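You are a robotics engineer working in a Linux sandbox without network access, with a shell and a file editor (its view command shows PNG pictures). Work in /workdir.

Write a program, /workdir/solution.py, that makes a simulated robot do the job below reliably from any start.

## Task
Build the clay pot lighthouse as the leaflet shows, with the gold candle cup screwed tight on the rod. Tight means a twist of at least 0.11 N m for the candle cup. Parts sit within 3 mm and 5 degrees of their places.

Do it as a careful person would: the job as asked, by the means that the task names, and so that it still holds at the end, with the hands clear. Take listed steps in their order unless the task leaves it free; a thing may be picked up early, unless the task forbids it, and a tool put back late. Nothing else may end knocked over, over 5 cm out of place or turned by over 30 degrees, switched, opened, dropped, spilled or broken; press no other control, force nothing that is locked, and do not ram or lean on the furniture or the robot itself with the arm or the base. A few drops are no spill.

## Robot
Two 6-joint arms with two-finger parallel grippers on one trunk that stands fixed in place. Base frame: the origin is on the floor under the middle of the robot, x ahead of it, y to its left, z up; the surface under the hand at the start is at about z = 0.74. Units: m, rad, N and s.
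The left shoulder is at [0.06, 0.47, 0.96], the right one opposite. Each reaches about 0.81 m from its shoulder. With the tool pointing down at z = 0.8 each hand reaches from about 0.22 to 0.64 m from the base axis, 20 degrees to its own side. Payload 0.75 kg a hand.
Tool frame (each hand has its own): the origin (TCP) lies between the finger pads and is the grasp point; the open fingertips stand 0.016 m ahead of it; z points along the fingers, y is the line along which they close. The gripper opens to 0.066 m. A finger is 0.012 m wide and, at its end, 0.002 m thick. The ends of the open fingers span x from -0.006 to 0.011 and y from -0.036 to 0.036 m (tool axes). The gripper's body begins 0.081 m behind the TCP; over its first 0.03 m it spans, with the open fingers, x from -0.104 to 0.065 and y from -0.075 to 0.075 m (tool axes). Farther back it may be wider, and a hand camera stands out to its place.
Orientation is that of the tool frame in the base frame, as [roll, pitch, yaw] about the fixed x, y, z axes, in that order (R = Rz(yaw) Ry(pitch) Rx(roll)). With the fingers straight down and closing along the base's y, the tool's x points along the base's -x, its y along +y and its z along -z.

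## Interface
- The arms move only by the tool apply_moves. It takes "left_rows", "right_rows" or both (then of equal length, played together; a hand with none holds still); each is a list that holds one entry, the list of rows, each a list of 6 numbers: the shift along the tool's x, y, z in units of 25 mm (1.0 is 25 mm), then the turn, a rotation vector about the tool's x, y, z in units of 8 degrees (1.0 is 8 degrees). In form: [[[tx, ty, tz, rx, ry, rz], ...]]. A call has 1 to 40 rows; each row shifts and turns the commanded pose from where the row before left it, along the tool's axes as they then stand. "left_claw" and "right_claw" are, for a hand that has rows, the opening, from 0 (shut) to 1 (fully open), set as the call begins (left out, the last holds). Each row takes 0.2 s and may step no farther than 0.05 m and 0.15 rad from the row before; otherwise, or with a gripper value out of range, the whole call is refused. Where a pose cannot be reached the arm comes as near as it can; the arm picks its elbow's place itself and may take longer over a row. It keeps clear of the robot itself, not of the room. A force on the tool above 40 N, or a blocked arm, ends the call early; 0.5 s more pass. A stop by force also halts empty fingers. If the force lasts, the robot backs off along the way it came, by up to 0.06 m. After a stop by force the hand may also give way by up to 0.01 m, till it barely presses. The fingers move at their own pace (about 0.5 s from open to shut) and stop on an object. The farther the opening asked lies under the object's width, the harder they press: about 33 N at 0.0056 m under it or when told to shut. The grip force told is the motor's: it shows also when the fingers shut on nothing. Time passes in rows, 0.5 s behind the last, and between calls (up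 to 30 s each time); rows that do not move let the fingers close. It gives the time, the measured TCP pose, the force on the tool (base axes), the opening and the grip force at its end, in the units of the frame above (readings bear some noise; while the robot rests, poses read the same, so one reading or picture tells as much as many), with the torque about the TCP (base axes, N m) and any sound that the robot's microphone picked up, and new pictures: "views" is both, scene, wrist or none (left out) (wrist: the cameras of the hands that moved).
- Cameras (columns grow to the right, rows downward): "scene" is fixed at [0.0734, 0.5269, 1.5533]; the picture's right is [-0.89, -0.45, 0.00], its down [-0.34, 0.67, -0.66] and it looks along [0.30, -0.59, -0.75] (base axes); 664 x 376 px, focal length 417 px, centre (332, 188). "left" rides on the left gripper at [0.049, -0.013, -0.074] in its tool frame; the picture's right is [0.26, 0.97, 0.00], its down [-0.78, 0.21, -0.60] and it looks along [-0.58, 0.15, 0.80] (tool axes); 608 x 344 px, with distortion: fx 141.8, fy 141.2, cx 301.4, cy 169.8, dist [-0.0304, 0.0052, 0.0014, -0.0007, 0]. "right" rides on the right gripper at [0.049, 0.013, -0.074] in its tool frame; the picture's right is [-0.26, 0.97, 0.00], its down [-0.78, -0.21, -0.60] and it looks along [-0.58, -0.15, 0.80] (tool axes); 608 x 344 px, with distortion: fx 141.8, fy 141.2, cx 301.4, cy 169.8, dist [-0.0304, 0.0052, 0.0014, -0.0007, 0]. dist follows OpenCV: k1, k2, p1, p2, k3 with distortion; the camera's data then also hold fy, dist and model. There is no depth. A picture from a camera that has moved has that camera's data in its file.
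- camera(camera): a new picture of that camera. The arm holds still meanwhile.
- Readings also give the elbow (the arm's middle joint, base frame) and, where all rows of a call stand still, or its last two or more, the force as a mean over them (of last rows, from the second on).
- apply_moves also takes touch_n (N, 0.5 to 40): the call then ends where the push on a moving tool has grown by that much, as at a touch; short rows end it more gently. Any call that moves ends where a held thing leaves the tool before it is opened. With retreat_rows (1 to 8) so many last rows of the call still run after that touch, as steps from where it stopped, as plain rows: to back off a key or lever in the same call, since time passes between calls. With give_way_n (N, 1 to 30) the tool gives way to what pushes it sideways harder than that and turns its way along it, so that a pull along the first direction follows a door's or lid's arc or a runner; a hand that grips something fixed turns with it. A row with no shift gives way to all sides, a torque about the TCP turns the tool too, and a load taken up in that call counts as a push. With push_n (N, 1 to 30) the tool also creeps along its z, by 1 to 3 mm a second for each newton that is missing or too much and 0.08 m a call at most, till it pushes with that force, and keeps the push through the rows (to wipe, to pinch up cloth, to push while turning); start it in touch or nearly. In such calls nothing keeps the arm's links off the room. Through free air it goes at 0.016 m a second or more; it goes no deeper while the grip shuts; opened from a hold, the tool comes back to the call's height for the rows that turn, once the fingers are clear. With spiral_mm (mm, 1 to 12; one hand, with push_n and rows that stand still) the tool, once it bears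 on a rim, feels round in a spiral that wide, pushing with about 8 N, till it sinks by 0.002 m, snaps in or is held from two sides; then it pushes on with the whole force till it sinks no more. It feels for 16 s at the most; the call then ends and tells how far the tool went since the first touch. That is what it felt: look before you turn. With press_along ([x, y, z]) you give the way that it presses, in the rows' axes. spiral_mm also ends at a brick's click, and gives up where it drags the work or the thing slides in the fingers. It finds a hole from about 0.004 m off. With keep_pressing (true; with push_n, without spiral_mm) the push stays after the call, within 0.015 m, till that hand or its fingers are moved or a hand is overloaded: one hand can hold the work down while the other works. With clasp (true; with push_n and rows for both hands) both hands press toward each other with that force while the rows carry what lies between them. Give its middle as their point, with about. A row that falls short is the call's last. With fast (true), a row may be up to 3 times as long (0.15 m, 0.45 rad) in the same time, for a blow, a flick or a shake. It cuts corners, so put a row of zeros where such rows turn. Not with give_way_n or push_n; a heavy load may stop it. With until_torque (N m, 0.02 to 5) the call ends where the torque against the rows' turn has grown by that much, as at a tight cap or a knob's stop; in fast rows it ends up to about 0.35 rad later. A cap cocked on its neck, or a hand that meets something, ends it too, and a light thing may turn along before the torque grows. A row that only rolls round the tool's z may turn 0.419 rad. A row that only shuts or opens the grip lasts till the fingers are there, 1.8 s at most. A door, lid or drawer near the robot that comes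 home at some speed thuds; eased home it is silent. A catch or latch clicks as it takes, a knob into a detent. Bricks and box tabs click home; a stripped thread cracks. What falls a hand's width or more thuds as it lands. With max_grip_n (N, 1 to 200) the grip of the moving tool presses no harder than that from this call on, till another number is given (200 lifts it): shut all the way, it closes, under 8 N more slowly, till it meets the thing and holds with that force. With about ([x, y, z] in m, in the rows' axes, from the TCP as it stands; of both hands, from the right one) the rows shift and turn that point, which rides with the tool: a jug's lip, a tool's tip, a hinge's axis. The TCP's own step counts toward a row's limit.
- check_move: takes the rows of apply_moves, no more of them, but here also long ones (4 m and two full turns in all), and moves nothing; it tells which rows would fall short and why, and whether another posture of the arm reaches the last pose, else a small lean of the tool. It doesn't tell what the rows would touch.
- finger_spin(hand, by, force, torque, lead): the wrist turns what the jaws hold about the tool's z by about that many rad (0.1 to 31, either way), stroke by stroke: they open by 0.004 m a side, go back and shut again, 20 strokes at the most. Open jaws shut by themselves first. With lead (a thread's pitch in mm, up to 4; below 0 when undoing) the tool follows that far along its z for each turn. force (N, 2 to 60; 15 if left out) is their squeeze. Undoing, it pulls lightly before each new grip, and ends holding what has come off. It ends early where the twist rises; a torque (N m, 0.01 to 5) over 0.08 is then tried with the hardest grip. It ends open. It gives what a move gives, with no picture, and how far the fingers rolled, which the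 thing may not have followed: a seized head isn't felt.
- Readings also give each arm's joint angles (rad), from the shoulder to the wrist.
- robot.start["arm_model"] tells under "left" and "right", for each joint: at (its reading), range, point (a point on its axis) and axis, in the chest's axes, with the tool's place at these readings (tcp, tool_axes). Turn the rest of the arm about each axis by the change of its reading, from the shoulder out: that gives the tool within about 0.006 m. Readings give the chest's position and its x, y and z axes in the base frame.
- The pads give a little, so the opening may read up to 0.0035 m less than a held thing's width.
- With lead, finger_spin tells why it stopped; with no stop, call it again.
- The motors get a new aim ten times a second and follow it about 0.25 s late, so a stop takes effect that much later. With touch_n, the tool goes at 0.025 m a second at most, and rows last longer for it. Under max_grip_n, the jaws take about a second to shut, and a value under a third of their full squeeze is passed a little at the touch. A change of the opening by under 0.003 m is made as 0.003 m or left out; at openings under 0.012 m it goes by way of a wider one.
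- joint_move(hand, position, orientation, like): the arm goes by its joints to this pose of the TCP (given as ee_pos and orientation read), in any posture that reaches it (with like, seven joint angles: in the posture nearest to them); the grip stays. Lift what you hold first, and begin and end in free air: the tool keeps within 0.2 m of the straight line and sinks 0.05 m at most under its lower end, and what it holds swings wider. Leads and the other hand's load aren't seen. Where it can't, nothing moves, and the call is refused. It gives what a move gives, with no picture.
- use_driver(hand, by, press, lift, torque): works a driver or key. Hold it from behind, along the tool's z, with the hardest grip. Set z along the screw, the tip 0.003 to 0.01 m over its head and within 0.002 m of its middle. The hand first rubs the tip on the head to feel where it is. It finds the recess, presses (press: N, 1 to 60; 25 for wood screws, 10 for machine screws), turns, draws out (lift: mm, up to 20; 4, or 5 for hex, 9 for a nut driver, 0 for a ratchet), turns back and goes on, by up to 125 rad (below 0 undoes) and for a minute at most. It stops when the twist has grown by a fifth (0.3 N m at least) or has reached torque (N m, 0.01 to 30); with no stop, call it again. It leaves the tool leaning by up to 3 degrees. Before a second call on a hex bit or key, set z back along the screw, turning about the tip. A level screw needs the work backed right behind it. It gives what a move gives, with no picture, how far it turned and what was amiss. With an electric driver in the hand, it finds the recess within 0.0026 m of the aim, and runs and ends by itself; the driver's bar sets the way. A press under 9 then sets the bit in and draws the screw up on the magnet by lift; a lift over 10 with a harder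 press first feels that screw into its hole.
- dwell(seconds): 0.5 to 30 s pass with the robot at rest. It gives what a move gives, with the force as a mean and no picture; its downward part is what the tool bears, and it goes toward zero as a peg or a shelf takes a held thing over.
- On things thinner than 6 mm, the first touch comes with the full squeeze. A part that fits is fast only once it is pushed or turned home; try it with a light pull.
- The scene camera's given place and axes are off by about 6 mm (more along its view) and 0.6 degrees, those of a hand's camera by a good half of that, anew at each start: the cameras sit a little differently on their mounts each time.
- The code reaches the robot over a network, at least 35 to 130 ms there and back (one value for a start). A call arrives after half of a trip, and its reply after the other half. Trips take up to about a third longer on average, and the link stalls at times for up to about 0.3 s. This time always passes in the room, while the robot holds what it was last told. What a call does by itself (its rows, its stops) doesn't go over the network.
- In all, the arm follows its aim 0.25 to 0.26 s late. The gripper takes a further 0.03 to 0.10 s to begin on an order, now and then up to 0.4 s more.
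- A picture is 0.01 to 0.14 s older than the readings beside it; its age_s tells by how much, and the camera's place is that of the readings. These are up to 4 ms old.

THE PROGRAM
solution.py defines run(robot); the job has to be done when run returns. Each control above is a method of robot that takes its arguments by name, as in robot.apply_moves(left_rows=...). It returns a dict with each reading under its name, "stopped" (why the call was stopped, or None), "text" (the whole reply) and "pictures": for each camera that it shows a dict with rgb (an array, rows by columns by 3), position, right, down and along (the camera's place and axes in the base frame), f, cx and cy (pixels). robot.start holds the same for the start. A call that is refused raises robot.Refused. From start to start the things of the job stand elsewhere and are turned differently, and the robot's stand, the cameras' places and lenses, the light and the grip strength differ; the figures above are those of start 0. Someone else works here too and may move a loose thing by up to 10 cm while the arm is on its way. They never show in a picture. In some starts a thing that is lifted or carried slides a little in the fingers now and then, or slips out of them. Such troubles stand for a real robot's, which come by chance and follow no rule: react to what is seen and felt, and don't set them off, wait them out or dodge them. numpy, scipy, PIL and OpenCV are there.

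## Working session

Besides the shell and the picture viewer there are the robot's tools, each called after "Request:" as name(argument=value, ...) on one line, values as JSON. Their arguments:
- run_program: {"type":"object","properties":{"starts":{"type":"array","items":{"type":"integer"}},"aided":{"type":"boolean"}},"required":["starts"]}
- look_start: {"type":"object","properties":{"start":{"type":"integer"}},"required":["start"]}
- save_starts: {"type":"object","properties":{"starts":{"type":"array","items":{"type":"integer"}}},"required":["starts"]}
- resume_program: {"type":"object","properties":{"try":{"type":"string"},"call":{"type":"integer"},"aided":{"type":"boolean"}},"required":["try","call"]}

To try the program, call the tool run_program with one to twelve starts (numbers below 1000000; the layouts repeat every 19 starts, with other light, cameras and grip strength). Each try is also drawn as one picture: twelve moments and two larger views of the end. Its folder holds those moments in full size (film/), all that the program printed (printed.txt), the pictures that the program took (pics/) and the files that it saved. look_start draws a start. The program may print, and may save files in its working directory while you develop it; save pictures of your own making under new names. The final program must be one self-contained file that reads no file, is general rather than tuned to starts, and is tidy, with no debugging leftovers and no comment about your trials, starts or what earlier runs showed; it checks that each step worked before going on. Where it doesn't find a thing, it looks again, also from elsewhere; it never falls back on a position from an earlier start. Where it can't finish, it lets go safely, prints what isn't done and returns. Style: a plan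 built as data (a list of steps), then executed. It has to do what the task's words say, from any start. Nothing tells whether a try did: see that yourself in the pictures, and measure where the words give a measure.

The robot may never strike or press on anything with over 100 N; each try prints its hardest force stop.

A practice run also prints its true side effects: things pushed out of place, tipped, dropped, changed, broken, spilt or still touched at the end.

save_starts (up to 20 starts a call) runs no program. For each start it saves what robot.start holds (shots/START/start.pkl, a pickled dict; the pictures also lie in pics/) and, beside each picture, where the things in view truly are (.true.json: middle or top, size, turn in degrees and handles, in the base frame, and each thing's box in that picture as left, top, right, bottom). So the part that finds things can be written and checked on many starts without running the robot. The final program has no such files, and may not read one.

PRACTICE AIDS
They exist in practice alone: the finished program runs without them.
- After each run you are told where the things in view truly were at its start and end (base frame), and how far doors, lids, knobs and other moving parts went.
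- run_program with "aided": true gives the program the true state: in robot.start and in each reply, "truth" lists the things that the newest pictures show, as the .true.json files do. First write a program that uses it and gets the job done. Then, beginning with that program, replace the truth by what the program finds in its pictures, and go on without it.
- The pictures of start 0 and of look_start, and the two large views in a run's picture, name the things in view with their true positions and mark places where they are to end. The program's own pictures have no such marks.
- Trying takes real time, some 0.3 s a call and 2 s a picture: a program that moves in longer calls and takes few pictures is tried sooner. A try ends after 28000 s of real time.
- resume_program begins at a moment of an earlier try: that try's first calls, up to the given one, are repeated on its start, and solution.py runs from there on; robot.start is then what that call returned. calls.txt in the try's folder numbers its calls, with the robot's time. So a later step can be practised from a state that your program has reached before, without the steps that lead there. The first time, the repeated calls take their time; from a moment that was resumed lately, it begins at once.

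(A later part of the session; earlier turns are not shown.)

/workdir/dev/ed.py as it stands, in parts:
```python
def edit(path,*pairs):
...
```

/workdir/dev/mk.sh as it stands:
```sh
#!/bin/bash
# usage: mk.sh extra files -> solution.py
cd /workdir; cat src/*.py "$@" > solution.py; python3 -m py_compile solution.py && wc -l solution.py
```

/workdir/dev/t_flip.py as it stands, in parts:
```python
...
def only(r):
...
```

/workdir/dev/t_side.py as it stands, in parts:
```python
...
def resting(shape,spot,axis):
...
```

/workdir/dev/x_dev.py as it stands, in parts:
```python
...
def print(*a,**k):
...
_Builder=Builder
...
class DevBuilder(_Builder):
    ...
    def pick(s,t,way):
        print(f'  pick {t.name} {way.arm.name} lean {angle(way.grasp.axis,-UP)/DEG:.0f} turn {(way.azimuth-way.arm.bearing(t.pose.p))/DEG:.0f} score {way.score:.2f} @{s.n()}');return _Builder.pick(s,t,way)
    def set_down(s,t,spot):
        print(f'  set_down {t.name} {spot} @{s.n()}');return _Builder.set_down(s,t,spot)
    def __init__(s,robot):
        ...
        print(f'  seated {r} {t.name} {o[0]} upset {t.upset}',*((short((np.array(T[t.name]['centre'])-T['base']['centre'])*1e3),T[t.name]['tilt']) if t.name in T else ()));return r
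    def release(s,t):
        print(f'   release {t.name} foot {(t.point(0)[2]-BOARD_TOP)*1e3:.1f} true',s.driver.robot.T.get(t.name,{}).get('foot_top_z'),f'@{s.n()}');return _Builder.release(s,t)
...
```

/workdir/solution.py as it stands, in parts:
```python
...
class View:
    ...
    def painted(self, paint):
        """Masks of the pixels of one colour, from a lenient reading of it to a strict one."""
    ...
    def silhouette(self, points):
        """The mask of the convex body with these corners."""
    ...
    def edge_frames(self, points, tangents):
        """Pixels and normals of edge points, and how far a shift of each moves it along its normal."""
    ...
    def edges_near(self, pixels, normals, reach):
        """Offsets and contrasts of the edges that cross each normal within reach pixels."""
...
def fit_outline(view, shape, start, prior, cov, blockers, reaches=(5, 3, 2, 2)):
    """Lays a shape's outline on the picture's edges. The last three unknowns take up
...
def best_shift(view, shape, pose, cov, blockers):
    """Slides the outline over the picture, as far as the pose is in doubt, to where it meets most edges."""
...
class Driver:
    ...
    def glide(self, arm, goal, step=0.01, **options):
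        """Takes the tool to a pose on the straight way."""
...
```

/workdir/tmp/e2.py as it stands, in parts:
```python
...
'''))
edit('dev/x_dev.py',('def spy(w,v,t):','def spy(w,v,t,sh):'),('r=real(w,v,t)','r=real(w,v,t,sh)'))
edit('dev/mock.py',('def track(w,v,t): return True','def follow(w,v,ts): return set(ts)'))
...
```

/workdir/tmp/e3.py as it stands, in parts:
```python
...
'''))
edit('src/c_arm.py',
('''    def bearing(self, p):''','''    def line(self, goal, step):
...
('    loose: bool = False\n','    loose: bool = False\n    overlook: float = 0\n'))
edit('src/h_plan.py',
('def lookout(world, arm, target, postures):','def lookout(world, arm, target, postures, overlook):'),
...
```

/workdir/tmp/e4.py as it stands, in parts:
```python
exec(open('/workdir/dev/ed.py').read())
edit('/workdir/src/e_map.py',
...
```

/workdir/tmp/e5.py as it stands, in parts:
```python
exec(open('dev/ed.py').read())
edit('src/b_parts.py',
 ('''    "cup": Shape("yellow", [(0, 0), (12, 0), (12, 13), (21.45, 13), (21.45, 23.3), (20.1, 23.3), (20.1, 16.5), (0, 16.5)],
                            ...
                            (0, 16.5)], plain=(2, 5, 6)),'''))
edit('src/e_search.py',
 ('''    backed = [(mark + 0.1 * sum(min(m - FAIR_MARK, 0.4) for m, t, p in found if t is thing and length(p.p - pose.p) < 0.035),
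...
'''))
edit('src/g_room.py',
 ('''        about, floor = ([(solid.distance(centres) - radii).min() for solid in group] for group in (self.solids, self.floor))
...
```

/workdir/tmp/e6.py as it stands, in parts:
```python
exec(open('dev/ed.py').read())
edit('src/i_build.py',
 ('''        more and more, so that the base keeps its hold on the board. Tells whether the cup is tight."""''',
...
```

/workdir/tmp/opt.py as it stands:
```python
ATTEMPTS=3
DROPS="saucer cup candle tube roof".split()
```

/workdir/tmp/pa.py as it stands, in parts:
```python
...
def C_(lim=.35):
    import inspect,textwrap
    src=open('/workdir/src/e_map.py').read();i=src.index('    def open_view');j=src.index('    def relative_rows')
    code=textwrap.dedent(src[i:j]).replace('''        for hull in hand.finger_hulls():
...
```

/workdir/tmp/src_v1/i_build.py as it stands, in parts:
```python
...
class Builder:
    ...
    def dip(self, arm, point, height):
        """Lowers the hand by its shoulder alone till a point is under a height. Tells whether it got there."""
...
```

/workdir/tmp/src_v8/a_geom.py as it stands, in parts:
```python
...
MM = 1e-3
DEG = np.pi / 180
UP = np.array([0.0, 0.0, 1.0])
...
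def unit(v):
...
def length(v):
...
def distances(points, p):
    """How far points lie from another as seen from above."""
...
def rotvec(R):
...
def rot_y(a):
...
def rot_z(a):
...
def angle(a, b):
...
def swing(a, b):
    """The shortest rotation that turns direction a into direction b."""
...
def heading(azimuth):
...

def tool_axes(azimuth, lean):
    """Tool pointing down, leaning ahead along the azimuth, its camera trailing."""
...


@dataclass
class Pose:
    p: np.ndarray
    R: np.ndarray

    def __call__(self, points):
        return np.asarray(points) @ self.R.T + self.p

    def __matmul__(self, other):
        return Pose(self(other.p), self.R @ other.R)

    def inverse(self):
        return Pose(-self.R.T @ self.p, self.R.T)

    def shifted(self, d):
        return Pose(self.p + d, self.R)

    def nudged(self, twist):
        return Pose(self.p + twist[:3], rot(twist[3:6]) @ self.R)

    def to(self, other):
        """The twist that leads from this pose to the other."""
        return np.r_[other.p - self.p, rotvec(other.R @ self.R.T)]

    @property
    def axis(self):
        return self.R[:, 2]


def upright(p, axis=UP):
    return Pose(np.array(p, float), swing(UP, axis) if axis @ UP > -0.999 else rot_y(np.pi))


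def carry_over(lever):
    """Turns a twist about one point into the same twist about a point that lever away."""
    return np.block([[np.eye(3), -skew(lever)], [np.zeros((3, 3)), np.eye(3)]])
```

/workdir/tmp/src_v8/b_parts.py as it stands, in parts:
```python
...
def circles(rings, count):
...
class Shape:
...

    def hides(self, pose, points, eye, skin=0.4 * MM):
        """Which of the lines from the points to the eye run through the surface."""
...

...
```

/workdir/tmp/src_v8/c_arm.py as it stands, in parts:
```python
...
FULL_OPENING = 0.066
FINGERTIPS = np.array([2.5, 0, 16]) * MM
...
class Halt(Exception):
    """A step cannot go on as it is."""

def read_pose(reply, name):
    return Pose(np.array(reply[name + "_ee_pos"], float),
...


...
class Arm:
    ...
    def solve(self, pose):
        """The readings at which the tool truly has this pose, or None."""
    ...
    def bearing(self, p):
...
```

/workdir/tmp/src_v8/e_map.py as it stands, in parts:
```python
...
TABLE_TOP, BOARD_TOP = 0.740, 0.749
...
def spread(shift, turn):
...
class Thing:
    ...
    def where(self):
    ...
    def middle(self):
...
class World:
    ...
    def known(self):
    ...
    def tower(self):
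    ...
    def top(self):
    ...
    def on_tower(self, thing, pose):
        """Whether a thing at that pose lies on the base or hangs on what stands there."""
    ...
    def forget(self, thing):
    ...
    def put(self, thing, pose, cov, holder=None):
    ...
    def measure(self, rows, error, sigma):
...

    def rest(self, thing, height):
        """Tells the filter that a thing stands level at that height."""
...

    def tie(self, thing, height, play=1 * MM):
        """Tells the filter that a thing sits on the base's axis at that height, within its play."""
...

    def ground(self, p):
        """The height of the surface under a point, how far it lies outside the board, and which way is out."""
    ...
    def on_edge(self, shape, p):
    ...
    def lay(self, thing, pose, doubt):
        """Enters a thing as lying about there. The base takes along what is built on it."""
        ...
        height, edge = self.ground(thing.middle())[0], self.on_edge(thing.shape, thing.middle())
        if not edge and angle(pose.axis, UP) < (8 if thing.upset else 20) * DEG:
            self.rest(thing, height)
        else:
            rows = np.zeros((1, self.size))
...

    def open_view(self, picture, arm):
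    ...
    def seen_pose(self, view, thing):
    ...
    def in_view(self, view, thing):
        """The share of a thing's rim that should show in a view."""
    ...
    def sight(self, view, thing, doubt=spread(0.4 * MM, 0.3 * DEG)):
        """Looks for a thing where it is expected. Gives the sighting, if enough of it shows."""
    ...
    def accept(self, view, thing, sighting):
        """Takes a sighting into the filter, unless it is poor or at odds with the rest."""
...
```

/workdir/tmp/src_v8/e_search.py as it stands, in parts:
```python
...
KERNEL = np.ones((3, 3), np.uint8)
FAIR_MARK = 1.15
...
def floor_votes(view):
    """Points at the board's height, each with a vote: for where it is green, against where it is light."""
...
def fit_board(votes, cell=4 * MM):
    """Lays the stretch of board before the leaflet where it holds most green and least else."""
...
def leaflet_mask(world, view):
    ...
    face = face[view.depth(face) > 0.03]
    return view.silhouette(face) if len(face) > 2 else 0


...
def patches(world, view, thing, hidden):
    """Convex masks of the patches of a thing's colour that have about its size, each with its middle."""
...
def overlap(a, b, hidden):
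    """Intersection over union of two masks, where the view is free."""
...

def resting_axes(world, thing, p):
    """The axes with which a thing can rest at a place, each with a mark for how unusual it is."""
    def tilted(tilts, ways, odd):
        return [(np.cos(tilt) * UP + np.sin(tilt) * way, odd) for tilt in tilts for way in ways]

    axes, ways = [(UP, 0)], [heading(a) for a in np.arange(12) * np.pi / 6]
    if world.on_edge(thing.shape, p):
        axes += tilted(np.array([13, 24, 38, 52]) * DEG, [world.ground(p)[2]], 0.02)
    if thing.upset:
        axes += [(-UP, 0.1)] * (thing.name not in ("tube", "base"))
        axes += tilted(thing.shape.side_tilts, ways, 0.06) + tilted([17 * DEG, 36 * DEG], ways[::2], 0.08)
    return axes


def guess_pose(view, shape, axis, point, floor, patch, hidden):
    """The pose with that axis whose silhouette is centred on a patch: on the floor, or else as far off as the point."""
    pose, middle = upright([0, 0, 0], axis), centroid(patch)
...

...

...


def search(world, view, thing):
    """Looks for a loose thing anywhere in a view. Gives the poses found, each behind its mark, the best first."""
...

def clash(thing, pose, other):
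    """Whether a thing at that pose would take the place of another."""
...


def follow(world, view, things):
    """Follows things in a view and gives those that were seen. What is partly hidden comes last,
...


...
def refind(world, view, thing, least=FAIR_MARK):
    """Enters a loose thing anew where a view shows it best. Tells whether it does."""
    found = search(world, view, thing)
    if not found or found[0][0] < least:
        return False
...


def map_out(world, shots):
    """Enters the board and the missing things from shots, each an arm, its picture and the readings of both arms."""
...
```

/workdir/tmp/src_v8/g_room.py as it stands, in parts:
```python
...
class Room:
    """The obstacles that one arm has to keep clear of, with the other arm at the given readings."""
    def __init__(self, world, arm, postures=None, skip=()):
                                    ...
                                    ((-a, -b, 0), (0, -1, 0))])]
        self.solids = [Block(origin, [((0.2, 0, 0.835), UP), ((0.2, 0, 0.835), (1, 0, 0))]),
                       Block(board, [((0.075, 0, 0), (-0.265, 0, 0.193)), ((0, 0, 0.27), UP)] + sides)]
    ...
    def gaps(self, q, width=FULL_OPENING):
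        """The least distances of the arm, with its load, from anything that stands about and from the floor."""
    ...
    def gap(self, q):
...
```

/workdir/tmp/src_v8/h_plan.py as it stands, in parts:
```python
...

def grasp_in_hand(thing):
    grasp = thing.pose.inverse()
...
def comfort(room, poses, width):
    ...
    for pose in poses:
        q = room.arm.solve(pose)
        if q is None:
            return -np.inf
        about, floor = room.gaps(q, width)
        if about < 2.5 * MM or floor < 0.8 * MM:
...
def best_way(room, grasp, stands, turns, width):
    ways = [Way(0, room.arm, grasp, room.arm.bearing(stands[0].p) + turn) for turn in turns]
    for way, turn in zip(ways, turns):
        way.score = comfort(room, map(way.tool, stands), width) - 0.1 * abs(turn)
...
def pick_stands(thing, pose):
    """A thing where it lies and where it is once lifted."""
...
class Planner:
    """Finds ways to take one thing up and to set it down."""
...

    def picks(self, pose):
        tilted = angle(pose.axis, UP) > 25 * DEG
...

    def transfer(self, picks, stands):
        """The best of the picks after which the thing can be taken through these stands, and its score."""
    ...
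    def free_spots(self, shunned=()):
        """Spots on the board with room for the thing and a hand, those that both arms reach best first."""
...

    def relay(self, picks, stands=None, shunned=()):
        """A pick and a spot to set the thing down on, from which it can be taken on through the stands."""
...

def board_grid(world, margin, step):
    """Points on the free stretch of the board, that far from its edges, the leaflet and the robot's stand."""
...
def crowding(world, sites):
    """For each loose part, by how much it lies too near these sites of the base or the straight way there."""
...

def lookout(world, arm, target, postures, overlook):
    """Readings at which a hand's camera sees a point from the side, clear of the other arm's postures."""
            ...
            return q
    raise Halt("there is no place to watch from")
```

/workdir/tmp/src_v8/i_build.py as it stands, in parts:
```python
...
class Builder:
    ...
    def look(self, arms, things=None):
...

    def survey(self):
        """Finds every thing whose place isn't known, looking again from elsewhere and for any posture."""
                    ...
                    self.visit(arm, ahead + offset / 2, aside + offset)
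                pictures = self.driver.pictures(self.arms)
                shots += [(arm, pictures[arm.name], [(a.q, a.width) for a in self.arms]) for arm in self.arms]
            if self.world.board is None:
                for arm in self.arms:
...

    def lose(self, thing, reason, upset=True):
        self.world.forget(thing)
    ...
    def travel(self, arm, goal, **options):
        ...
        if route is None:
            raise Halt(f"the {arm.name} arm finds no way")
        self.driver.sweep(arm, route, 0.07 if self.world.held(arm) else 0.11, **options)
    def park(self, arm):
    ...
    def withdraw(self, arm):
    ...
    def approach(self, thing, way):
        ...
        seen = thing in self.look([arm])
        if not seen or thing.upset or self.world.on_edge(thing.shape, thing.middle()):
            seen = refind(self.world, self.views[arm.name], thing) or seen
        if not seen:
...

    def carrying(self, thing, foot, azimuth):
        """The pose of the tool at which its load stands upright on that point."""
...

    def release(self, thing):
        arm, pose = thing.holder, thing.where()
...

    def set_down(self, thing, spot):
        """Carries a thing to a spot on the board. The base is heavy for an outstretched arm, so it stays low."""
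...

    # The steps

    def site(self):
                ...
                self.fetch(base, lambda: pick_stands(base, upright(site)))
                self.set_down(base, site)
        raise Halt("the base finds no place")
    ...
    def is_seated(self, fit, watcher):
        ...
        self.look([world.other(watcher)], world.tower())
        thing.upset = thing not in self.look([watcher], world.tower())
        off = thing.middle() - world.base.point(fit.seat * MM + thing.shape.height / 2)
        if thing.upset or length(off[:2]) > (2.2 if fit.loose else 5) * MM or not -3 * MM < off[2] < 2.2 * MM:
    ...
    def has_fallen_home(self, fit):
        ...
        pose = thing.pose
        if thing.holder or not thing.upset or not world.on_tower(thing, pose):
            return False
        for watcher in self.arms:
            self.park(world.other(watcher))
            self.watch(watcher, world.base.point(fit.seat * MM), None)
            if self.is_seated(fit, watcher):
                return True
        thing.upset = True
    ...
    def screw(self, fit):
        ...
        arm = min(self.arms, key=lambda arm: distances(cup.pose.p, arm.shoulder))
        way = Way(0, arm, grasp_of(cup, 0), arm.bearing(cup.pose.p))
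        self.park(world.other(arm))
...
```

```bash
cd /workdir && cat > tmp/e1.py <<'EOF'
exec(open('/workdir/dev/ed.py').read())
edit('src/b_parts.py',
('''    def hides(self, pose, points, eye, skin=0.4 * MM):''',
'''    def resting(self, spot, axis):
        """The pose with that axis in which the body lies on a spot."""
        pose = upright([0, 0, 0], axis)
        body = pose(self.body)
        return pose.shifted(spot - np.r_[body.mean(0)[:2], body[:, 2].min()])

    def overturned(self, pose):
        return Pose(pose([0, 0, self.height]), pose.R @ rot_y(np.pi))

    def hides(self, pose, points, eye, skin=0.4 * MM):'''))
edit('src/a_geom.py',
('''def tool_axes(azimuth, lean):''','''def tilted(tilt, way):
    """The axis that leans from the vertical by that much that way."""
    return np.cos(tilt) * UP + np.sin(tilt) * way


def tool_axes(azimuth, lean):'''))
edit('src/e_map.py',
(('''    def rest(self, thing, height):''','''    def tie('''),
'''    def rest(self, thing):
        """Tells the filter that a thing stands level on the ground, on its foot or on its top."""
        level = UP * np.sign(thing.pose.axis[2])
        height = self.ground(thing.middle())[0] + (level[2] < 0) * thing.shape.height
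        rows = np.zeros((3, self.size))
        rows[:, thing.slot] = np.eye(6)[2:5]
        error = np.r_[height - thing.pose.p[2], rotvec(swing(thing.pose.axis, level))[:2]]
        self.measure(rows, error, np.array([0.3 * MM, 0.1 * DEG, 0.1 * DEG]))

'''),
('''        if not edge and angle(pose.axis, UP) < (8 if thing.upset else 20) * DEG:
            self.rest(thing, height)
''','''        if not edge and not thing.upset and angle(pose.axis, UP) < 20 * DEG:
            self.rest(thing)
'''))
edit('src/e_search.py',
(('''def resting_axes(''','''def guess_pose('''),
'''def resting_axes(world, thing, p):
    """The axes with which a thing can rest at a place, each with a mark for how unusual it is."""
    def leaning(tilts, ways, odd):
        return [(tilted(tilt, way), odd) for tilt in tilts for way in ways]

    axes, ways = [(UP, 0)], [heading(a) for a in np.arange(12) * np.pi / 6]
    if world.on_edge(thing.shape, p):
        axes += leaning(np.array([13, 24, 38, 52]) * DEG, [world.ground(p)[2]], 0.02)
    if thing.upset:
        axes += [(-UP, 0.1)] * (thing.name not in ("tube", "base"))
        axes += leaning(thing.shape.side_tilts, ways, 0.06) + leaning([17 * DEG, 36 * DEG], ways[::2], 0.08)
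        axes += leaning([157 * DEG], ways[::2], 0.1) * (thing.name not in ("tube", "base", "saucer"))
    return axes


'''),
(('''def search(world, view, thing):''','''def clash('''),
'''class Search:
    """Looks for one loose thing anywhere in one view."""

    def __init__(self, world, view, thing):
        self.world, self.view, self.thing = world, view, thing
        own = world.tower() if thing is world.base else [thing]
        self.others = [other for other in world.known() if other not in own and not other.missed]
        self.hidden = leaflet_mask(world, view)
        if thing.upset and world.base in self.others:
            reach = circles([(0.04, 0.03), (0.04, world.top() - BOARD_TOP + 0.04)], 12)
            self.hidden &= 1 - view.silhouette(world.base.where()(reach))
        self.hidden |= view.mask
        for other in self.others:
            if other.shape.paint == thing.shape.paint:
                self.hidden |= cv2.dilate(view.silhouette(world.seen_pose(view, other)(other.shape.body)), KERNEL)
        self.patches = patches(world, view, thing, self.hidden)

    def match(self, pose, patch):
        return overlap(self.view.silhouette(pose(self.thing.shape.body)), patch, self.hidden)

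    def judge(self, pose, cov, patch):
        """Fits the thing to the edges near a pose. Gives a mark for how well that suits a patch, and the pose."""
        view, shape = self.view, self.thing.shape
        blockers = [(other.shape, self.world.seen_pose(view, other)) for other in self.others
                    if length(other.middle() - pose.p) < 0.25]
        start = best_shift(view, shape, pose, spread(3 * MM, 1 * DEG), blockers)
        sighting = fit_outline(view, shape, start, pose, cov, blockers)
        if not sighting or sighting.support <= 0.6 or any(clash(self.thing, sighting.pose, t) for t in self.others):
            return 0, pose
        outline = view.silhouette(sighting.pose(shape.body))
        shown = np.count_nonzero(outline & (self.hidden == 0)) / max(outline.sum(), 1)
        return overlap(outline, patch, self.hidden) + sighting.detail - 2 * max(0, 0.8 - shown), sighting.pose

    def backing(self, pose):
        """How well this view bears out a pose that another one has given."""
        patch = max((patch for patch, _ in self.patches), key=lambda patch: self.match(pose, patch), default=None)
        if patch is None or self.match(pose, patch) < 0.3:
            return 0
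        return max(self.judge(pose, spread(6 * MM, 4 * DEG), patch)[0] - 0.9, 0)

    def finds(self):
        """The poses found, each behind its mark, the best first."""
        world, view, thing = self.world, self.view, self.thing
        guesses = []
        for patch, point in self.patches:
            floor = world.ground(point)[0] if point[2] < BOARD_TOP + 0.02 else None
            doubt = 0
            if thing.shape.paint == "dark":
                knob = np.count_nonzero(view.painted("yellow")[1] & patch) > 0.015 * patch.sum()
                doubt = 0.25 * (knob != (thing.name == "roof"))
            poses = [(guess_pose(view, thing.shape, axis, point, floor, patch, self.hidden), odd)
                     for axis, odd in resting_axes(world, thing, point)]
            if thing.pose is not None and not thing.missed:
                poses.append((thing.pose, 0))
            guesses += [(self.match(pose, patch) - odd / 2 - doubt, odd, doubt, pose, patch) for pose, odd in poses]
        found = []
        for _, odd, doubt, pose, patch in sorted(guesses, key=lambda guess: -guess[0])[:10]:
            cov = spread([8 * MM, 8 * MM, 4 * MM], (9 if thing.upset else 6 if odd else 2) * DEG)
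            mark, pose = self.judge(pose, cov, patch)
            found.append((mark - odd - doubt, pose))
        return sorted((entry for entry in found if entry[0] > FAIR_MARK), key=lambda entry: -entry[0])


'''),
('''    found = search(world, view, thing)
    if not found or''','''    found = Search(world, view, thing).finds()
    if not found or'''),
('''    return view.silhouette(face) if len(face) > 2 else 0''','''    return view.silhouette(face) if len(face) > 2 else np.zeros_like(view.mask)'''),
(('''def map_out(world, shots):''',None),
'''def candidates(world, views, thing):
    """The poses that views give for a thing, each behind a mark for how well all of them bear it out."""
    searches = [Search(world, view, thing) for view in views]
    if thing.upset:
        return [(mark + sum(other.backing(pose) for other in searches), pose)
                for search in searches for mark, pose in search.finds()[:4]]
    found = [entry for search in searches for entry in search.finds()]
    return [(mark + 0.1 * sum(min(m - FAIR_MARK, 0.4) for m, p in found if length(p.p - pose.p) < 0.035), pose)
            for mark, pose in found]


def hole_votes(world, view, saucer):
    """The saucer's outline is the same either way up. Gives how clearly its hole shows in the plane
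    where it should be and in that where it is if the saucer lies the other way."""
    sighting = world.sight(view, saucer) if world.in_view(view, saucer) > 0.6 else None
    if not sighting or sighting.support < 0.6:
        return np.zeros(2)
    votes, (radius, thickness) = [], saucer.shape.profile[-2]
    for pose in (sighting.pose, saucer.shape.overturned(sighting.pose)):
        rim = pose(circles([(radius, thickness * (pose.inverse()(view.pose.p)[2] > 0))], 24))
        pixels, normals, _ = view.edge_frames(rim, unit(np.cross(pose.axis, rim - pose.p)))
        offsets, contrast = view.edges_near(pixels, normals, 2)
        contrast = (contrast * np.exp(-0.8 * offsets ** 2)).max(1)
        votes.append(np.mean(contrast ** 2 / (contrast ** 2 + 6.0 ** 2)))
    return np.array(votes)


def settle(world, views, thing):
    """Decides which way up an upset thing lies, and whether it lies level on the ground."""
    pose, shape = thing.pose, thing.shape
    if thing.name == "saucer":
        votes = sum(hole_votes(world, view, thing) for view in views)
        if votes[1] - votes[0] > 0.15 * pose.axis[2]:
            world.put(thing, shape.overturned(pose), spread(1.5 * MM, 3 * DEG))
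    low = pose(shape.body)[:, 2].min() < world.ground(thing.middle())[0] + 6 * MM
    if low and abs(pose.axis[2]) > np.cos(7 * DEG) and not world.on_edge(shape, thing.middle()):
        world.rest(thing)


def map_out(world, shots):
    """Enters the board and the missing things from shots, each an arm, its picture and the readings of both arms."""
    now = [(arm.q, arm.width) for arm in world.arms]

    def views():
        for eye, picture, readings in shots:
            for arm, reading in zip(world.arms, readings):
                arm.q, arm.width = reading
            yield world.open_view(picture, eye)
        for arm, reading in zip(world.arms, now):
            arm.q, arm.width = reading

    if world.board is None:
        world.board = fit_board(np.vstack([floor_votes(view) for view in views()]))
    wanted, opened = [thing for thing in world.things.values() if thing.pose is None and not thing.built], list(views())
    found = [(mark, thing, pose) for thing in wanted for mark, pose in candidates(world, opened, thing)]
    for _, thing, pose in sorted(found, key=lambda entry: -entry[0]):
        if thing.pose is None and not any(clash(thing, pose, other) for other in world.known()):
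            world.lay(thing, pose, 0.015)
    for view in views():
        for thing in sorted(world.known(), key=lambda thing: angle(thing.middle() - view.pose.p, view.pose.axis)):
            if world.in_view(view, thing) > 0.4:
                world.accept(view, thing, world.sight(view, thing))
    for thing in wanted:
        if thing.upset and thing.pose is not None:
            settle(world, views(), thing)
    if len(wanted) == len(world.things):
        world.board = fit_board(np.vstack([floor_votes(view) for view in views()]))
'''))
edit('src/g_room.py',
('''((0.2, 0, 0.835), UP), ((0.2, 0, 0.835), (1, 0, 0))''','''((0.188, 0, 0.835), UP), ((0.188, 0, 0.835), (1, 0, 0))'''))
edit('src/h_plan.py',
(('''@dataclass
class Grip:''','''def grasp_in_hand'''),
'''@dataclass
class Grip:
    """How a part is held: the fingertips' height over its foot and its width there, in mm, the squeeze,
    and by how many degrees the tool may lean from the part's axis."""
    tip: float
    width: float
    force: float
    sweep: float = 140


GRIPS = {"base": Grip(110, 5.5, 30, 40), "red": Grip(46, 49, 12), "white": Grip(34, 43, 12),
         "blue": Grip(27, 38.4, 12), "saucer": Grip(4.8, 58.6, 12), "cup": Grip(15, 42.3, 12),
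         "candle": Grip(11.5, 37.2, 18), "tube": Grip(45, 50.3, 8), "roof": Grip(30, 16.4, 12, 84)}
LEANS = np.array([0, 5, 10, 15, 20, 25, 30, 36]) * DEG
ALL_LEANS = np.arange(-136, 137, 8) * DEG
PICK_TURNS = np.array([0, 15, -15, 30, -30, 50, -50, 70, -70, 90, -90, 115, -115]) * DEG
ALL_TURNS = np.arange(-180, 180, 12) * DEG
PLACE_TURNS = PICK_TURNS[:7]
RELEASE = 0.016
UPRIGHT_REACH = 0.55


@dataclass
class Way:
    """An arm, its tool's pose in a part's frame, and the axes of that frame where the part stands."""
    score: float = -np.inf
    arm: Arm = None
    grasp: Pose = None
    axes: np.ndarray = None

    def tool(self, stand):
        return Pose(stand.p, swing(self.axes[:, 2], stand.axis) @ self.axes) @ self.grasp


def grasp_of(thing, lean):
    """The planned grasp, by the middle of the fingertips. From the side they reach past the part's axis."""
    R, past = tool_axes(0, lean), max(abs(np.sin(lean)) - 0.6, 0) * 0.02
    return Pose(GRIPS[thing.name].tip * MM * UP - R @ (FINGERTIPS - past * UP), R)


'''),
('''        q = room.arm.solve(pose)
        if q is None:
            return -np.inf
        about''','''        q = room.arm.solve(pose) if pose.axis[2] < -np.cos(65 * DEG) else None
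        if q is None:
            return -np.inf
        about'''),
('''    ways = [Way(0, room.arm, grasp, room.arm.bearing(stands[0].p) + turn) for turn in turns]
''','''    axes = upright(stands[0].p, stands[0].axis).R @ rot_z(room.arm.bearing(stands[0].p))
    ways = [Way(0, room.arm, grasp, axes @ rot_z(turn)) for turn in turns]
'''),
(('''    def picks(self, pose):''','''    def transfer('''),
'''    def picks(self, pose, odd=False):
        """The ways to take the thing up: from its top or, if odd or if it is tilted, from all sides."""
        leans, turns = LEANS, PICK_TURNS
        if odd or angle(pose.axis, UP) > 25 * DEG:
            leans, turns = ALL_LEANS[abs(ALL_LEANS) < GRIPS[self.thing.name].sweep * DEG], ALL_TURNS
        ways, stands = [], pick_stands(self.thing, pose)
        for room, lean in itertools.product(self.rooms.values(), leans):
            way = best_way(room, grasp_of(self.thing, lean), stands, turns, FULL_OPENING)
            way.score -= 0.5 * min(abs(lean - 15 * DEG), 60 * DEG)
            ways += [way] * bool(np.isfinite(way.score))
        return ways

    def place(self, arm, grasp, stands):
        """The best way to take the held thing through these stands. An odd grasp will do for the board only."""
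        usual = -15 * DEG < np.arctan2(grasp.axis[0], -grasp.axis[2]) < 47 * DEG and stands[0].axis[2] > 0.9
        if not usual and self.world.on_tower(self.thing, stands[0]):
            return Way()
        width = min(GRIPS[self.thing.name].width * MM + RELEASE, FULL_OPENING)
        return best_way(self.rooms[arm.name], grasp, stands, PLACE_TURNS if usual else ALL_TURNS, width)

'''),
(('''    def relay(self, picks''','''def board_grid'''),
'''    def relay(self, picks, stands, shunned):
        """A pick and a place to stand the thing on, from which it can be taken on through the stands."""
        best = (-np.inf, None, None)
        for place in map(upright, self.free_spots(shunned)):
            onward = self.transfer(self.picks(place), stands)[0] if stands else np.inf
            if onward > best[0]:
                score, pick = self.transfer(picks, pick_stands(self.thing, place))
                best = max(best, (min(score, onward), pick, place), key=lambda entry: entry[0])
            if best[0] > 1.5:
                break
        return best

    def halfway(self, picks, shunned):
        """A pick and a way to lay the thing on its side, from which it can then be stood up."""
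        best, thing = (-np.inf, None, None), self.thing
        for spot in self.free_spots(shunned)[:8]:
            for tilt, azimuth in itertools.product(thing.shape.side_tilts, np.arange(8) * np.pi / 4):
                place = thing.shape.resting(spot, tilted(tilt, heading(azimuth)))
                score, pick = self.transfer(picks, pick_stands(thing, place))
                if score > best[0]:
                    onward = self.transfer(self.picks(place), pick_stands(thing, upright(spot)))[0]
                    best = max(best, (min(score, onward), pick, place), key=lambda entry: entry[0])
            if best[0] > 1:
                break
        return best

    def aside(self, stands, shunned):
        """A pick and a free place: one where the thing stands ready, where it stands at all, or where it lies."""
        thing = self.thing
        if thing.holder:
            picks = [Way(2, thing.holder, grasp_in_hand(thing))]
        else:
            picks = self.picks(thing.pose, thing.upset) or self.picks(thing.pose, odd=True)
        for onward in (stands, None)[not stands:]:
            _, pick, place = self.relay(picks, onward, shunned)
            if pick:
                return pick, place
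        return self.halfway(picks, shunned)[1:]


'''),
(('''def lookout(''',None),
'''def lookout(world, arm, target, postures, overlook, aside=0):
    """Readings at which a hand's camera sees a point from the side, clear of the other arm's postures."""
    room, ahead = Room(world, arm, postures), np.array([-np.sin(44 * DEG), 0, np.cos(44 * DEG)])
    choices = itertools.product((0.19, 0.21, 0.235, 0.26, 0.3), (42, 35, 28, 20, 12), PLACE_TURNS[:5])
    for far, lean, turn in sorted(choices, key=lambda c: c[0] + 0.0015 * abs(46 - overlook - c[1]) + 0.04 * abs(c[2])):
        R = tool_axes(arm.bearing(target) + turn + aside * DEG, lean * DEG)
        q = arm.solve(Pose(target - R @ (arm.mount.p * [1, 0, 1] + far * ahead), R))
        if q is not None and room.gap(q) > 0.025:
            return q
    raise Halt("there is no place to watch from")
'''))
edit('src/i_build.py',
('''    def survey(self):''','''    def shoot(self, arms):
        pictures = self.driver.pictures(arms)
        return [(arm, pictures[arm.name], [(hand.q, hand.width) for hand in self.arms]) for arm in arms]

    def survey(self):'''),
('''                pictures = self.driver.pictures(self.arms)
                shots += [(arm, pictures[arm.name], [(a.q, a.width) for a in self.arms]) for arm in self.arms]
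''','''                shots += self.shoot(self.arms)
'''),
('''    def lose(self, thing, reason, upset=True):''','''    def inspect(self, thing):
        """Looks at an upset thing from nearby and from several sides, to learn how it lies."""
        shots = []
        for arm in self.arms:
            self.park(self.world.other(arm))
            for aside in (-40, 40):
                with contextlib.suppress(Blocked):
                    self.travel(arm, lookout(self.world, arm, thing.middle(), None, 45, aside))
                    shots += self.shoot([arm])
        if shots:
            self.world.forget(thing)
            map_out(self.world, shots)
        if thing.pose is None:
            self.lose(thing, "is not where it was")

    def lose(self, thing, reason, upset=True):'''),
('''            raise Halt(f"the {arm.name} arm finds no way")''','''            raise Blocked(f"the {arm.name} arm finds no way")'''),
('''        if not seen or thing.upset or self.world.on_edge(thing.shape, thing.middle()):
''','''        if not seen or not thing.upset and self.world.on_edge(thing.shape, thing.middle()):
'''),
(('''    def carrying(self''','''    def release('''),
'''    def carrying(self, thing, foot, axes):
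        """The pose of the tool at which its load has that foot and these axes."""
        return Pose(foot, axes) @ grasp_in_hand(thing)

    def placing(self, thing, stands):
        way = Planner(self.world, thing).place(thing.holder, grasp_in_hand(thing), stands)
        if not np.isfinite(way.score):
            raise Halt(f"the {thing.name} cannot be set down as it is held")
        return way.axes

    def lower(self, thing, foot, axes):
        """Lowers a held thing straight down till its foot is at a point, or goes no farther."""
        arm = thing.holder
        for _ in range(8):
            height = thing.point(0)[2]
            goal = max(height - 0.03, foot[2] + 0.01) if height > foot[2] + 0.016 else foot[2]
            step = 0.004 if goal > foot[2] else 0.002
            self.driver.glide(arm, self.carrying(thing, np.r_[foot[:2], goal], axes), step)
            if goal == foot[2] or thing.point(0)[2] > height - 1 * MM:
                break
        self.driver.dip(arm, lambda: thing.point(0), foot[2] + 0.5 * MM, foot[2] + 4 * MM)

'''),
(('''    def set_down(self''','''    # The steps'''),
'''    def set_down(self, thing, place):
        """Carries a thing to a place on the board. The base is heavy for an outstretched arm, so it stays low."""
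        arm, spot = thing.holder, place.p
        stands = pick_stands(thing, place)
        axes = self.placing(thing, stands)
        if thing is not self.world.base or max(crowding(self.world, spot).values(), default=0) > 0.01:
            self.travel(arm, self.carrying(thing, stands[1].p, axes))
            self.check_hold(thing)
        q = arm.solve(self.carrying(thing, spot, axes))
        if q is None or Room(self.world, arm).gaps(q, arm.width)[0] < 3 * MM:
            raise Halt("something is in the way")
        self.driver.glide(arm, self.carrying(thing, spot + 0.014 * UP, axes), 0.008)
        self.check_hold(thing)
        self.lower(thing, spot - 1 * MM * UP, axes)
        self.release(thing)
        thing.upset = place.axis[2] < 0.99
        self.world.lay(thing, place, 2.5 * MM)
        self.withdraw(arm)
        if thing not in self.look([arm]):
            self.lose(thing, "does not lie where it was set down")

    def put_aside(self, thing, stands=None, shunned=()):
        """Moves a thing to a free place on the board. Where no hand gets at it, a neighbour goes first."""
        world = self.world
        pick, place = Planner(world, thing).aside(stands, shunned)
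        if pick is None and thing.holder:
            raise Halt(f"the {thing.name} finds no place")
        mover, near = thing, [other for other in world.known() if other not in world.tower() + [thing]
                              and not other.holder and distances(other.middle(), thing.middle()) < 0.14]
        while pick is None and near:
            mover = min(near, key=lambda other: distances(other.middle(), thing.middle()))
            near.remove(mover)
            pick, place = Planner(world, mover).aside(None, [thing.middle(), *shunned])
        if pick is None:
            self.lose(thing, "cannot be reached", upset=False)
        if mover.holder or self.pick(mover, pick):
            self.set_down(mover, place)

    def fetch(self, thing, stands):
        """Ends with the thing in a hand that can take it through the stands, if need be by way of a free place."""
        for _ in range(8):
            if thing.upset and not thing.holder:
                self.inspect(thing)
            planner = Planner(self.world, thing)
            if thing.holder:
                if np.isfinite(planner.place(thing.holder, grasp_in_hand(thing), stands()).score):
                    return
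            else:
                score, pick = planner.transfer(planner.picks(thing.pose), stands())
                if score > 0.9:
                    self.pick(thing, pick)
                    continue
            self.put_aside(thing, stands())
        raise Halt(f"the {thing.name} could not be taken up")

'''),
('''self.set_down(base, site)''','''self.set_down(base, upright(site))'''),
('''grasp_of(cup, 0), arm.bearing(cup.pose.p))''','''grasp_of(cup, 0), rot_z(arm.bearing(cup.pose.p)))'''),
('''        if thing.holder or not thing.upset or not world.on_tower(thing, pose):
            return False
        for watcher in self.arms:
            self.park(world.other(watcher))
            self.watch(watcher, world.base.point(fit.seat * MM), None)
            if self.is_seated(fit, watcher):
''','''        if thing.holder or not thing.upset or not world.on_tower(thing, pose):
            return False
        for watcher in self.arms:
            self.park(world.other(watcher))
            self.watch(watcher, world.base.point(fit.seat * MM), None)
            if self.is_seated(fit, watcher) and shows_paint(self.views[watcher.name], thing):
'''))
s=open('src/i_build.py').read().replace('azimuth','axes');open('src/i_build.py','w').write(s)
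edit('src/c_arm.py',
('''def read_pose(''','''class Blocked(Halt):
    """An arm has not moved, as it has no free way or place."""


def read_pose('''))
edit('src/h_plan.py',('raise Halt("there is no place to watch from")','raise Blocked("there is no place to watch from")'))
edit('src/e_search.py',
('''def follow(world, view, things):''','''def shows_paint(view, thing):
    """Whether a view has a thing's colour where it is taken to be."""
    body = view.silhouette(thing.where()(thing.shape.body)) > view.mask
    return np.count_nonzero(body & np.any(view.painted(thing.shape.paint), 0)) > 0.35 * body.sum()


def follow(world, view, things):'''))
edit('dev/x_dev.py',
('turn {(way.azimuth-way.arm.bearing(t.pose.p))/DEG:.0f}','lam {np.arctan2(way.grasp.axis[0],-way.grasp.axis[2])/DEG:.0f} tool {angle(way.tool(t.pose).axis,-UP)/DEG:.0f} tilt {angle(t.pose.axis,UP)/DEG:.0f} q {way.arm.solve(way.tool(t.pose))}'),
("print(f'  set_down {t.name} {spot} @{s.n()}')","print(f'  set_down {t.name} {spot.p} tilt {angle(spot.axis,UP)/DEG:.0f} @{s.n()}')"),
('''    def release(s,t):''','''    def inspect(s,t):
        n=s.n()
        try: _Builder.inspect(s,t)
        finally:
            T=s.driver.robot.T.get(t.name,{});b=t.pose and t.pose(t.shape.body)
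            print(f'  inspect {t.name} @{n}-{s.n()} true {T.get("centre")} tilt {T.get("tilt")}',*([f'est {(b.min(0)+b.max(0))/2} tilt {angle(t.pose.axis,UP)/DEG:.0f}'] if t.pose else ['none']))
    def release(s,t):'''))
EOF
python3 tmp/e1.py && dev/mk.sh && awk 'length>120' solution.py; grep -n "azimuth\|search(" src/h_plan.py src/i_build.py src/e_search.py | head; cat dev/sv2.sh; sed -n 1,60p dev/mock.py | cut -c1-220
```

```text
2296 solution.py
src/h_plan.py:153:            for tilt, azimuth in itertools.product(thing.shape.side_tilts, np.arange(8) * np.pi / 4):
src/h_plan.py:154:                place = thing.shape.resting(spot, tilted(tilt, heading(azimuth)))
cd /workdir; export OMP_NUM_THREADS=1
python3 dev/t_survey2.py 0 "$1" > tmp/o1.txt 2>&1 & python3 dev/t_survey2.py 1 "$1" > tmp/o2.txt 2>&1; wait; cat tmp/o1.txt tmp/o2.txt | sort
# runs solution.py against a perfect blind robot: only to catch coding errors
import sys,os,pickle,copy
os.makedirs('/workdir/tmp/mock',exist_ok=True);os.chdir('/workdir/tmp/mock')
exec(compile(open('/workdir/solution.py').read(),'solution.py','exec'))
k=int(sys.argv[1]);import glob
L=pickle.load(open(sorted(glob.glob(f'/workdir/runs/01[45]_start{k}/log.pkl'))[-1],'rb'))
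TT={}
for _,_,r in L[::-1]:
    for t in r.get('truth',[]) or []:
        if t['name'] in SHORT: TT[SHORT[t['name']]]=t
class Mock:
    Refused=ValueError
    def __init__(s):
        s.start=L[0][2];s.P={n:read_pose(s.start,n) for n in('left','right')};s.w={'left':.066,'right':.066}
    def reply(s):
        r=dict(s.start)
        for n in s.P: r[n+'_ee_pos']=s.P[n].p;r[n+'_orientation']=Rotation.from_matrix(s.P[n].R).as_euler('xyz');r[n+'_width']=s.w[n]
        del r['arm_model'];r['left_moment']=r['right_moment']=[0,0,.3];r['stopped']=None;r['truth']=[]
        return r
    def apply_moves(s,**k):
        for n in s.P:
            for row in k.get(n+'_rows',[[]])[0]:
                s.P[n]=s.P[n]@Pose(np.array(row[:3])*.025,rot(np.array(row[3:])*8*DEG))
            if n+'_claw' in k: s.w[n]=k[n+'_claw']*.066 or GRIPS[CUR[0]].width*MM
        return s.reply()
    def __getattr__(s,k): return lambda **kw:s.reply()
CUR=['cup']
Arm.lag=lambda s,q,w:np.zeros(6)
def follow(w,v,ts): return set(ts)
def refind(*a): return True
def calibrate_mount(*a): pass
def map_out(W,shots):
    b=TT['board'];W.board=Pose(np.array([*b['centre'][:2],BOARD_TOP]),rot_z((b['yaw']+90)*DEG))
    for n,t in W.things.items():
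        c=np.array(TT[n]['centre']);ti=TT[n]['tilt']*DEG;ax=np.cos(ti)*UP+np.sin(ti)*W.ground(c)[2]
        if t.pose is None: W.put(t,upright(c-ax*t.shape.height/2,ax) if ti else upright([*c[:2],TT[n]['foot_top_z'][0]]),spread(1*MM,1*DEG))
_p=_Builder.pick
def pick(s,t,w): CUR[0]=t.name;return _p(s,t,w)
_Builder.pick=pick
Spy.save=lambda s:None
_st=_Builder.stroke
def stroke(s,a,c,h): _st(s,a,c,h+0.006);s.turned+=40;return True
_Builder.stroke=stroke
run(Mock())
builtins.print(open('dev.txt').read())
```

```bash
cd /workdir && cat > tmp/e1.py <<'EOF'
exec(open('/workdir/dev/ed.py').read())
edit('src/i_build.py',
(''' and shows_paint(self.views[watcher.name], thing):
''',''':
'''),
('''        thing.upset = thing not in self.look([watcher], world.tower())
''','''        seen = thing in self.look([watcher], world.tower())
        thing.upset = not seen or thing.upset and not shows_paint(self.views[watcher.name], thing)
'''))
EOF
python3 tmp/e1.py && echo 'ATTEMPTS=3
DROPS="red white blue".split()' > tmp/opt.py && dev/mk.sh dev/x_common.py tmp/opt.py dev/x_dev.py && OMP_NUM_THREADS=1 timeout 500 python3 dev/mock.py 2 | grep -v 'look\|trim\|turn\|twists' | cut -c1-170 | head -50; grep -n "search" dev/t_survey2.py | head -3
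```

```text
2444 solution.py
The lighthouse is built.
== 0 find the parts @0 t=0.0
  truth  | err bas0 red0 whi0 blu0 sau0 cup1 can0 tub1 roo0
== 1 set up the base @20 t=0.0
  pick base right lean 15 lam 15 tool 15 tilt 0 q [ 0.865  0.633  1.271  0.     0.975 -0.   ] score 2.00 @20
      base vs base est [0.0 0.0 0.0] true [0.0 0.0 0.0] tilt 0.0/0 inhand [31.0 -0.0 122.3] [-14.8 0.0 -55.3] w 0.0055
  set_down base [ 0.417 -0.069  0.749] tilt 0 @32
      base vs base est [0.0 0.0 0.0] true [0.0 0.0 0.0] tilt 0.0/0 inhand [31.0 -0.0 122.3] [-14.8 0.0 -55.3] w 0.0055
   dip True moved [0.0 0.0 0.0] left -0.5 @35
   release base foot -1.0 true [0.749, 0.91] @35
  truth  | err bas29 red0 whi0 blu0 sau0 cup1 can0 tub1 roo0
== 2 put on the red pot @39 t=0.0
  pick red left lean 30 lam 30 tool 30 tilt 0 q [ 0.721  0.62   1.621 -0.691  0.749  1.531] score 1.61 @39
      red vs base est [87.5 271.5 17.2] true [79.0 244.0 -53.0] tilt 0.0/0 inhand [25.5 -0.0 55.9] [-28.6 0.0 -49.6] w 0.049
      red vs base est [-0.0 -0.0 136.9] true [79.0 244.0 -53.0] tilt 0.0/0 inhand [25.5 -0.0 55.9] [-28.6 0.0 -49.6] w 0.049
      red vs base est [-0.0 -0.0 136.9] true [79.0 244.0 -53.0] tilt 0.0/0 inhand [25.5 -0.0 55.9] [-28.6 0.0 -49.6] w 0.049
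      red vs base est [-0.0 -0.0 76.2] true [79.0 244.0 -53.0] tilt 0.0/0 inhand [25.5 -0.0 55.9] [-28.6 0.0 -49.6] w 0.049
      red vs base est [-0.0 -0.0 64.2] true [79.0 244.0 -53.0] tilt 0.0/0 inhand [25.5 -0.0 55.9] [-28.6 0.0 -49.6] w 0.049
      red vs base est [0.3 -0.5 64.5] true [79.0 244.0 -53.0] tilt 0.2/0 inhand [25.5 -0.0 55.9] [-28.6 0.0 -49.6] w 0.049
   dip True moved [-0.6 0.9 -14.3] left -1.0 @68
      red vs base est [-0.6 0.8 50.2] true [79.0 244.0 -53.0] tilt 1.1/0 inhand [25.5 -0.0 55.9] [-28.6 0.0 -49.6] w 0.049
   dip True moved [0.0 0.0 0.0] left -0.5 @73
   release red foot 20.0 true [0.749, 0.805] @73
  seated True red [0.0 0.0 0.0] tilt 0.0 upset False [79.0 244.0 -53.0] 0
  truth red[79.0 244.0]z0t0 | err bas29 red286 whi0 blu0 sau0 cup1 can0 tub1 roo0
== 3 put on the white pot @78 t=0.0
  pick white right lean 5 lam 5 tool 5 tilt 0 q [ 0.766  0.438  1.899  0.     0.718 -0.   ] score 1.91 @78
      white vs base est [-58.5 -113.5 13.1] true [-67.0 -141.0 -57.0] tilt 0.0/0 inhand [5.4 0.0 49.9] [-5.0 0.0 -57.1] w 0.043000000000000003
      white vs base est [0.0 -0.1 132.8] true [-67.0 -141.0 -57.0] tilt 0.0/0 inhand [5.4 0.0 49.9] [-5.0 0.0 -57.1] w 0.043000000000000003
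      white vs base est [0.0 -0.1 132.8] true [-67.0 -141.0 -57.0] tilt 0.0/0 inhand [5.4 0.0 49.9] [-5.0 0.0 -57.1] w 0.043000000000000003
      white vs base est [-0.0 -0.1 80.1] true [-67.0 -141.0 -57.0] tilt 0.0/0 inhand [5.4 0.0 49.9] [-5.0 0.0 -57.1] w 0.043000000000000003
      white vs base est [0.0 -0.0 68.2] true [-67.0 -141.0 -57.0] tilt 0.0/0 inhand [5.4 0.0 49.9] [-5.0 0.0 -57.1] w 0.043000000000000003
      white vs base est [0.5 0.5 68.2] true [-67.0 -141.0 -57.0] tilt 0.2/0 inhand [5.4 0.0 49.9] [-5.0 0.0 -57.1] w 0.043000000000000003
   dip True moved [-0.8 -0.9 -14.1] left -1.0 @107
      white vs base est [-0.7 -0.8 54.1] true [-67.0 -141.0 -57.0] tilt 1.3/0 inhand [5.4 0.0 49.9] [-5.0 0.0 -57.1] w 0.043000000000000003
   dip True moved [0.0 0.0 0.0] left -0.5 @110
   release white foot 68.0 true [0.749, 0.797] @110
  seated True white [0.0 0.0 0.0] tilt 0.0 upset False [-67.0 -141.0 -57.0] 0
  truth red[79.0 244.0]z0t0 white[-67.0 -141.0]z0t0 | err bas29 red286 whi145 blu0 sau0 cup1 can0 tub1 roo0
== 4 put on the blue pot @115 t=0.0
  pick blue right lean 10 lam 10 tool 10 tilt 0 q [1.026 0.57  1.691 0.    0.705 0.   ] score 1.96 @115
      blue vs base est [-108.5 8.5 9.2] true [-117.0 -19.0 -61.0] tilt 0.0/0 inhand [7.2 0.0 42.6] [-9.9 -0.0 -56.4] w 0.0384
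      blue vs base est [-0.0 -0.0 129.0] true [-117.0 -19.0 -61.0] tilt 0.0/0 inhand [7.2 0.0 42.6] [-9.9 -0.0 -56.4] w 0.0384
      blue vs base est [-0.0 -0.0 129.0] true [-117.0 -19.0 -61.0] tilt 0.0/0 inhand [7.2 0.0 42.6] [-9.9 -0.0 -56.4] w 0.0384
      blue vs base est [-0.0 0.0 84.3] true [-117.0 -19.0 -61.0] tilt 0.0/0 inhand [7.2 0.0 42.6] [-9.9 -0.0 -56.4] w 0.0384
      blue vs base est [-0.0 0.0 72.2] true [-117.0 -19.0 -61.0] tilt 0.0/0 inhand [7.2 0.0 42.6] [-9.9 -0.0 -56.4] w 0.0384
      blue vs base est [0.4 0.5 72.3] true [-117.0 -19.0 -61.0] tilt 0.2/0 inhand [7.2 0.0 42.6] [-9.9 -0.0 -56.4] w 0.0384
   dip True moved [-0.8 -1.0 -14.0] left -0.9 @144
      blue vs base est [-0.7 -0.8 58.3] true [-117.0 -19.0 -61.0] tilt 1.3/0 inhand [7.2 0.0 42.6] [-9.9 -0.0 -56.4] w 0.0384
   dip True moved [0.0 0.0 0.0] left -0.5 @146
```

```bash
cd /workdir && timeout 560 bash dev/sv2.sh "" | cut -c1-170 | tail -42
```

```text
023_start2 6s board [-1.  3.] bas:1 red:3 whi:0 blu:0 sau:1 cup:5(14/0) can:1 tub:2 roo:0
023_start3 6s board [2.267 3.427] bas:2 red:1 whi:1 blu:2 sau:2 cup:2 can:2(16/18) tub:1 roo:1
023_start4 6s board [-4.612 -5.585] bas:66 red:6(12/12) whi:8 blu:7 sau:8 cup:6 can:7(4/0) tub:6 roo:6
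023_start7 5s board [-4. -2.] bas:1 red:3 whi:1 blu:3 sau:4(10/16) cup:1 can:2 tub:2 roo:1
024_start0 6s board [0. 4.] bas:6 red:6 whi:4 blu:8 sau:8(11/15) cup:7 can:3 tub:4 roo:5
024_start1 6s board [2. 0.] bas:1 red:2 whi:2 blu:0 sau:1 cup:4 can:14(34/0) tub:2(22/20) roo:0
024_start10 5s board [10.23   0.326] bas:15 red:7 whi:8 blu:7 sau:9 cup:7 can:8 tub:7 roo:9
024_start11 5s board [ 2.331 -6.237] bas:6 red:7 whi:6 blu:7 sau:6(10/11) cup:10 can:5(21/0) tub:8 roo:6
024_start12 6s board [-0.706 -2.834] bas:3 red:5(13/14) whi:3 blu:4 sau:4 cup:4 can:2(5/0) tub:5 roo:4
024_start13 5s board [ 2.235 -4.898] bas:6 red:6 whi:4 blu:4 sau:4(13/12) cup:3 can:4 tub:6 roo:5
024_start14 6s board [0. 0.] bas:1 red:1 whi:1 blu:2 sau:1 cup:3 can:1 tub:1 roo:1
024_start15 6s board [-0.643 -3.136] bas:6 red:5 whi:7 blu:4 sau:8 cup:5(52/51) can:7(22/26) tub:5 roo:7
024_start5 5s board [-0.261  0.293] bas:2 red:3 whi:3 blu:2 sau:2 cup:3 can:2 tub:3 roo:1
024_start6 6s board [-2.898 -0.286] bas:5 red:8(13/13) whi:4 blu:7 sau:3 cup:7 can:2 tub:9 roo:2
024_start8 6s board [4.951 2.91 ] bas:5 red:4 whi:7 blu:5 sau:6 cup:2 can:7 tub:5 roo:8
024_start9 5s board [-1.178  2.824] bas:2 red:3 whi:1 blu:3 sau:2 cup:4 can:2 tub:2 roo:1
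```

```bash
cd /workdir && echo 'ATTEMPTS=4
LAST=4
DROPS="red white blue".split()' > tmp/opt.py && dev/mk.sh dev/x_common.py tmp/opt.py dev/x_dev.py dev/x_drop.py; rm -rf runs/00* runs/01[0-36-9]*
```

```text
2465 solution.py
```

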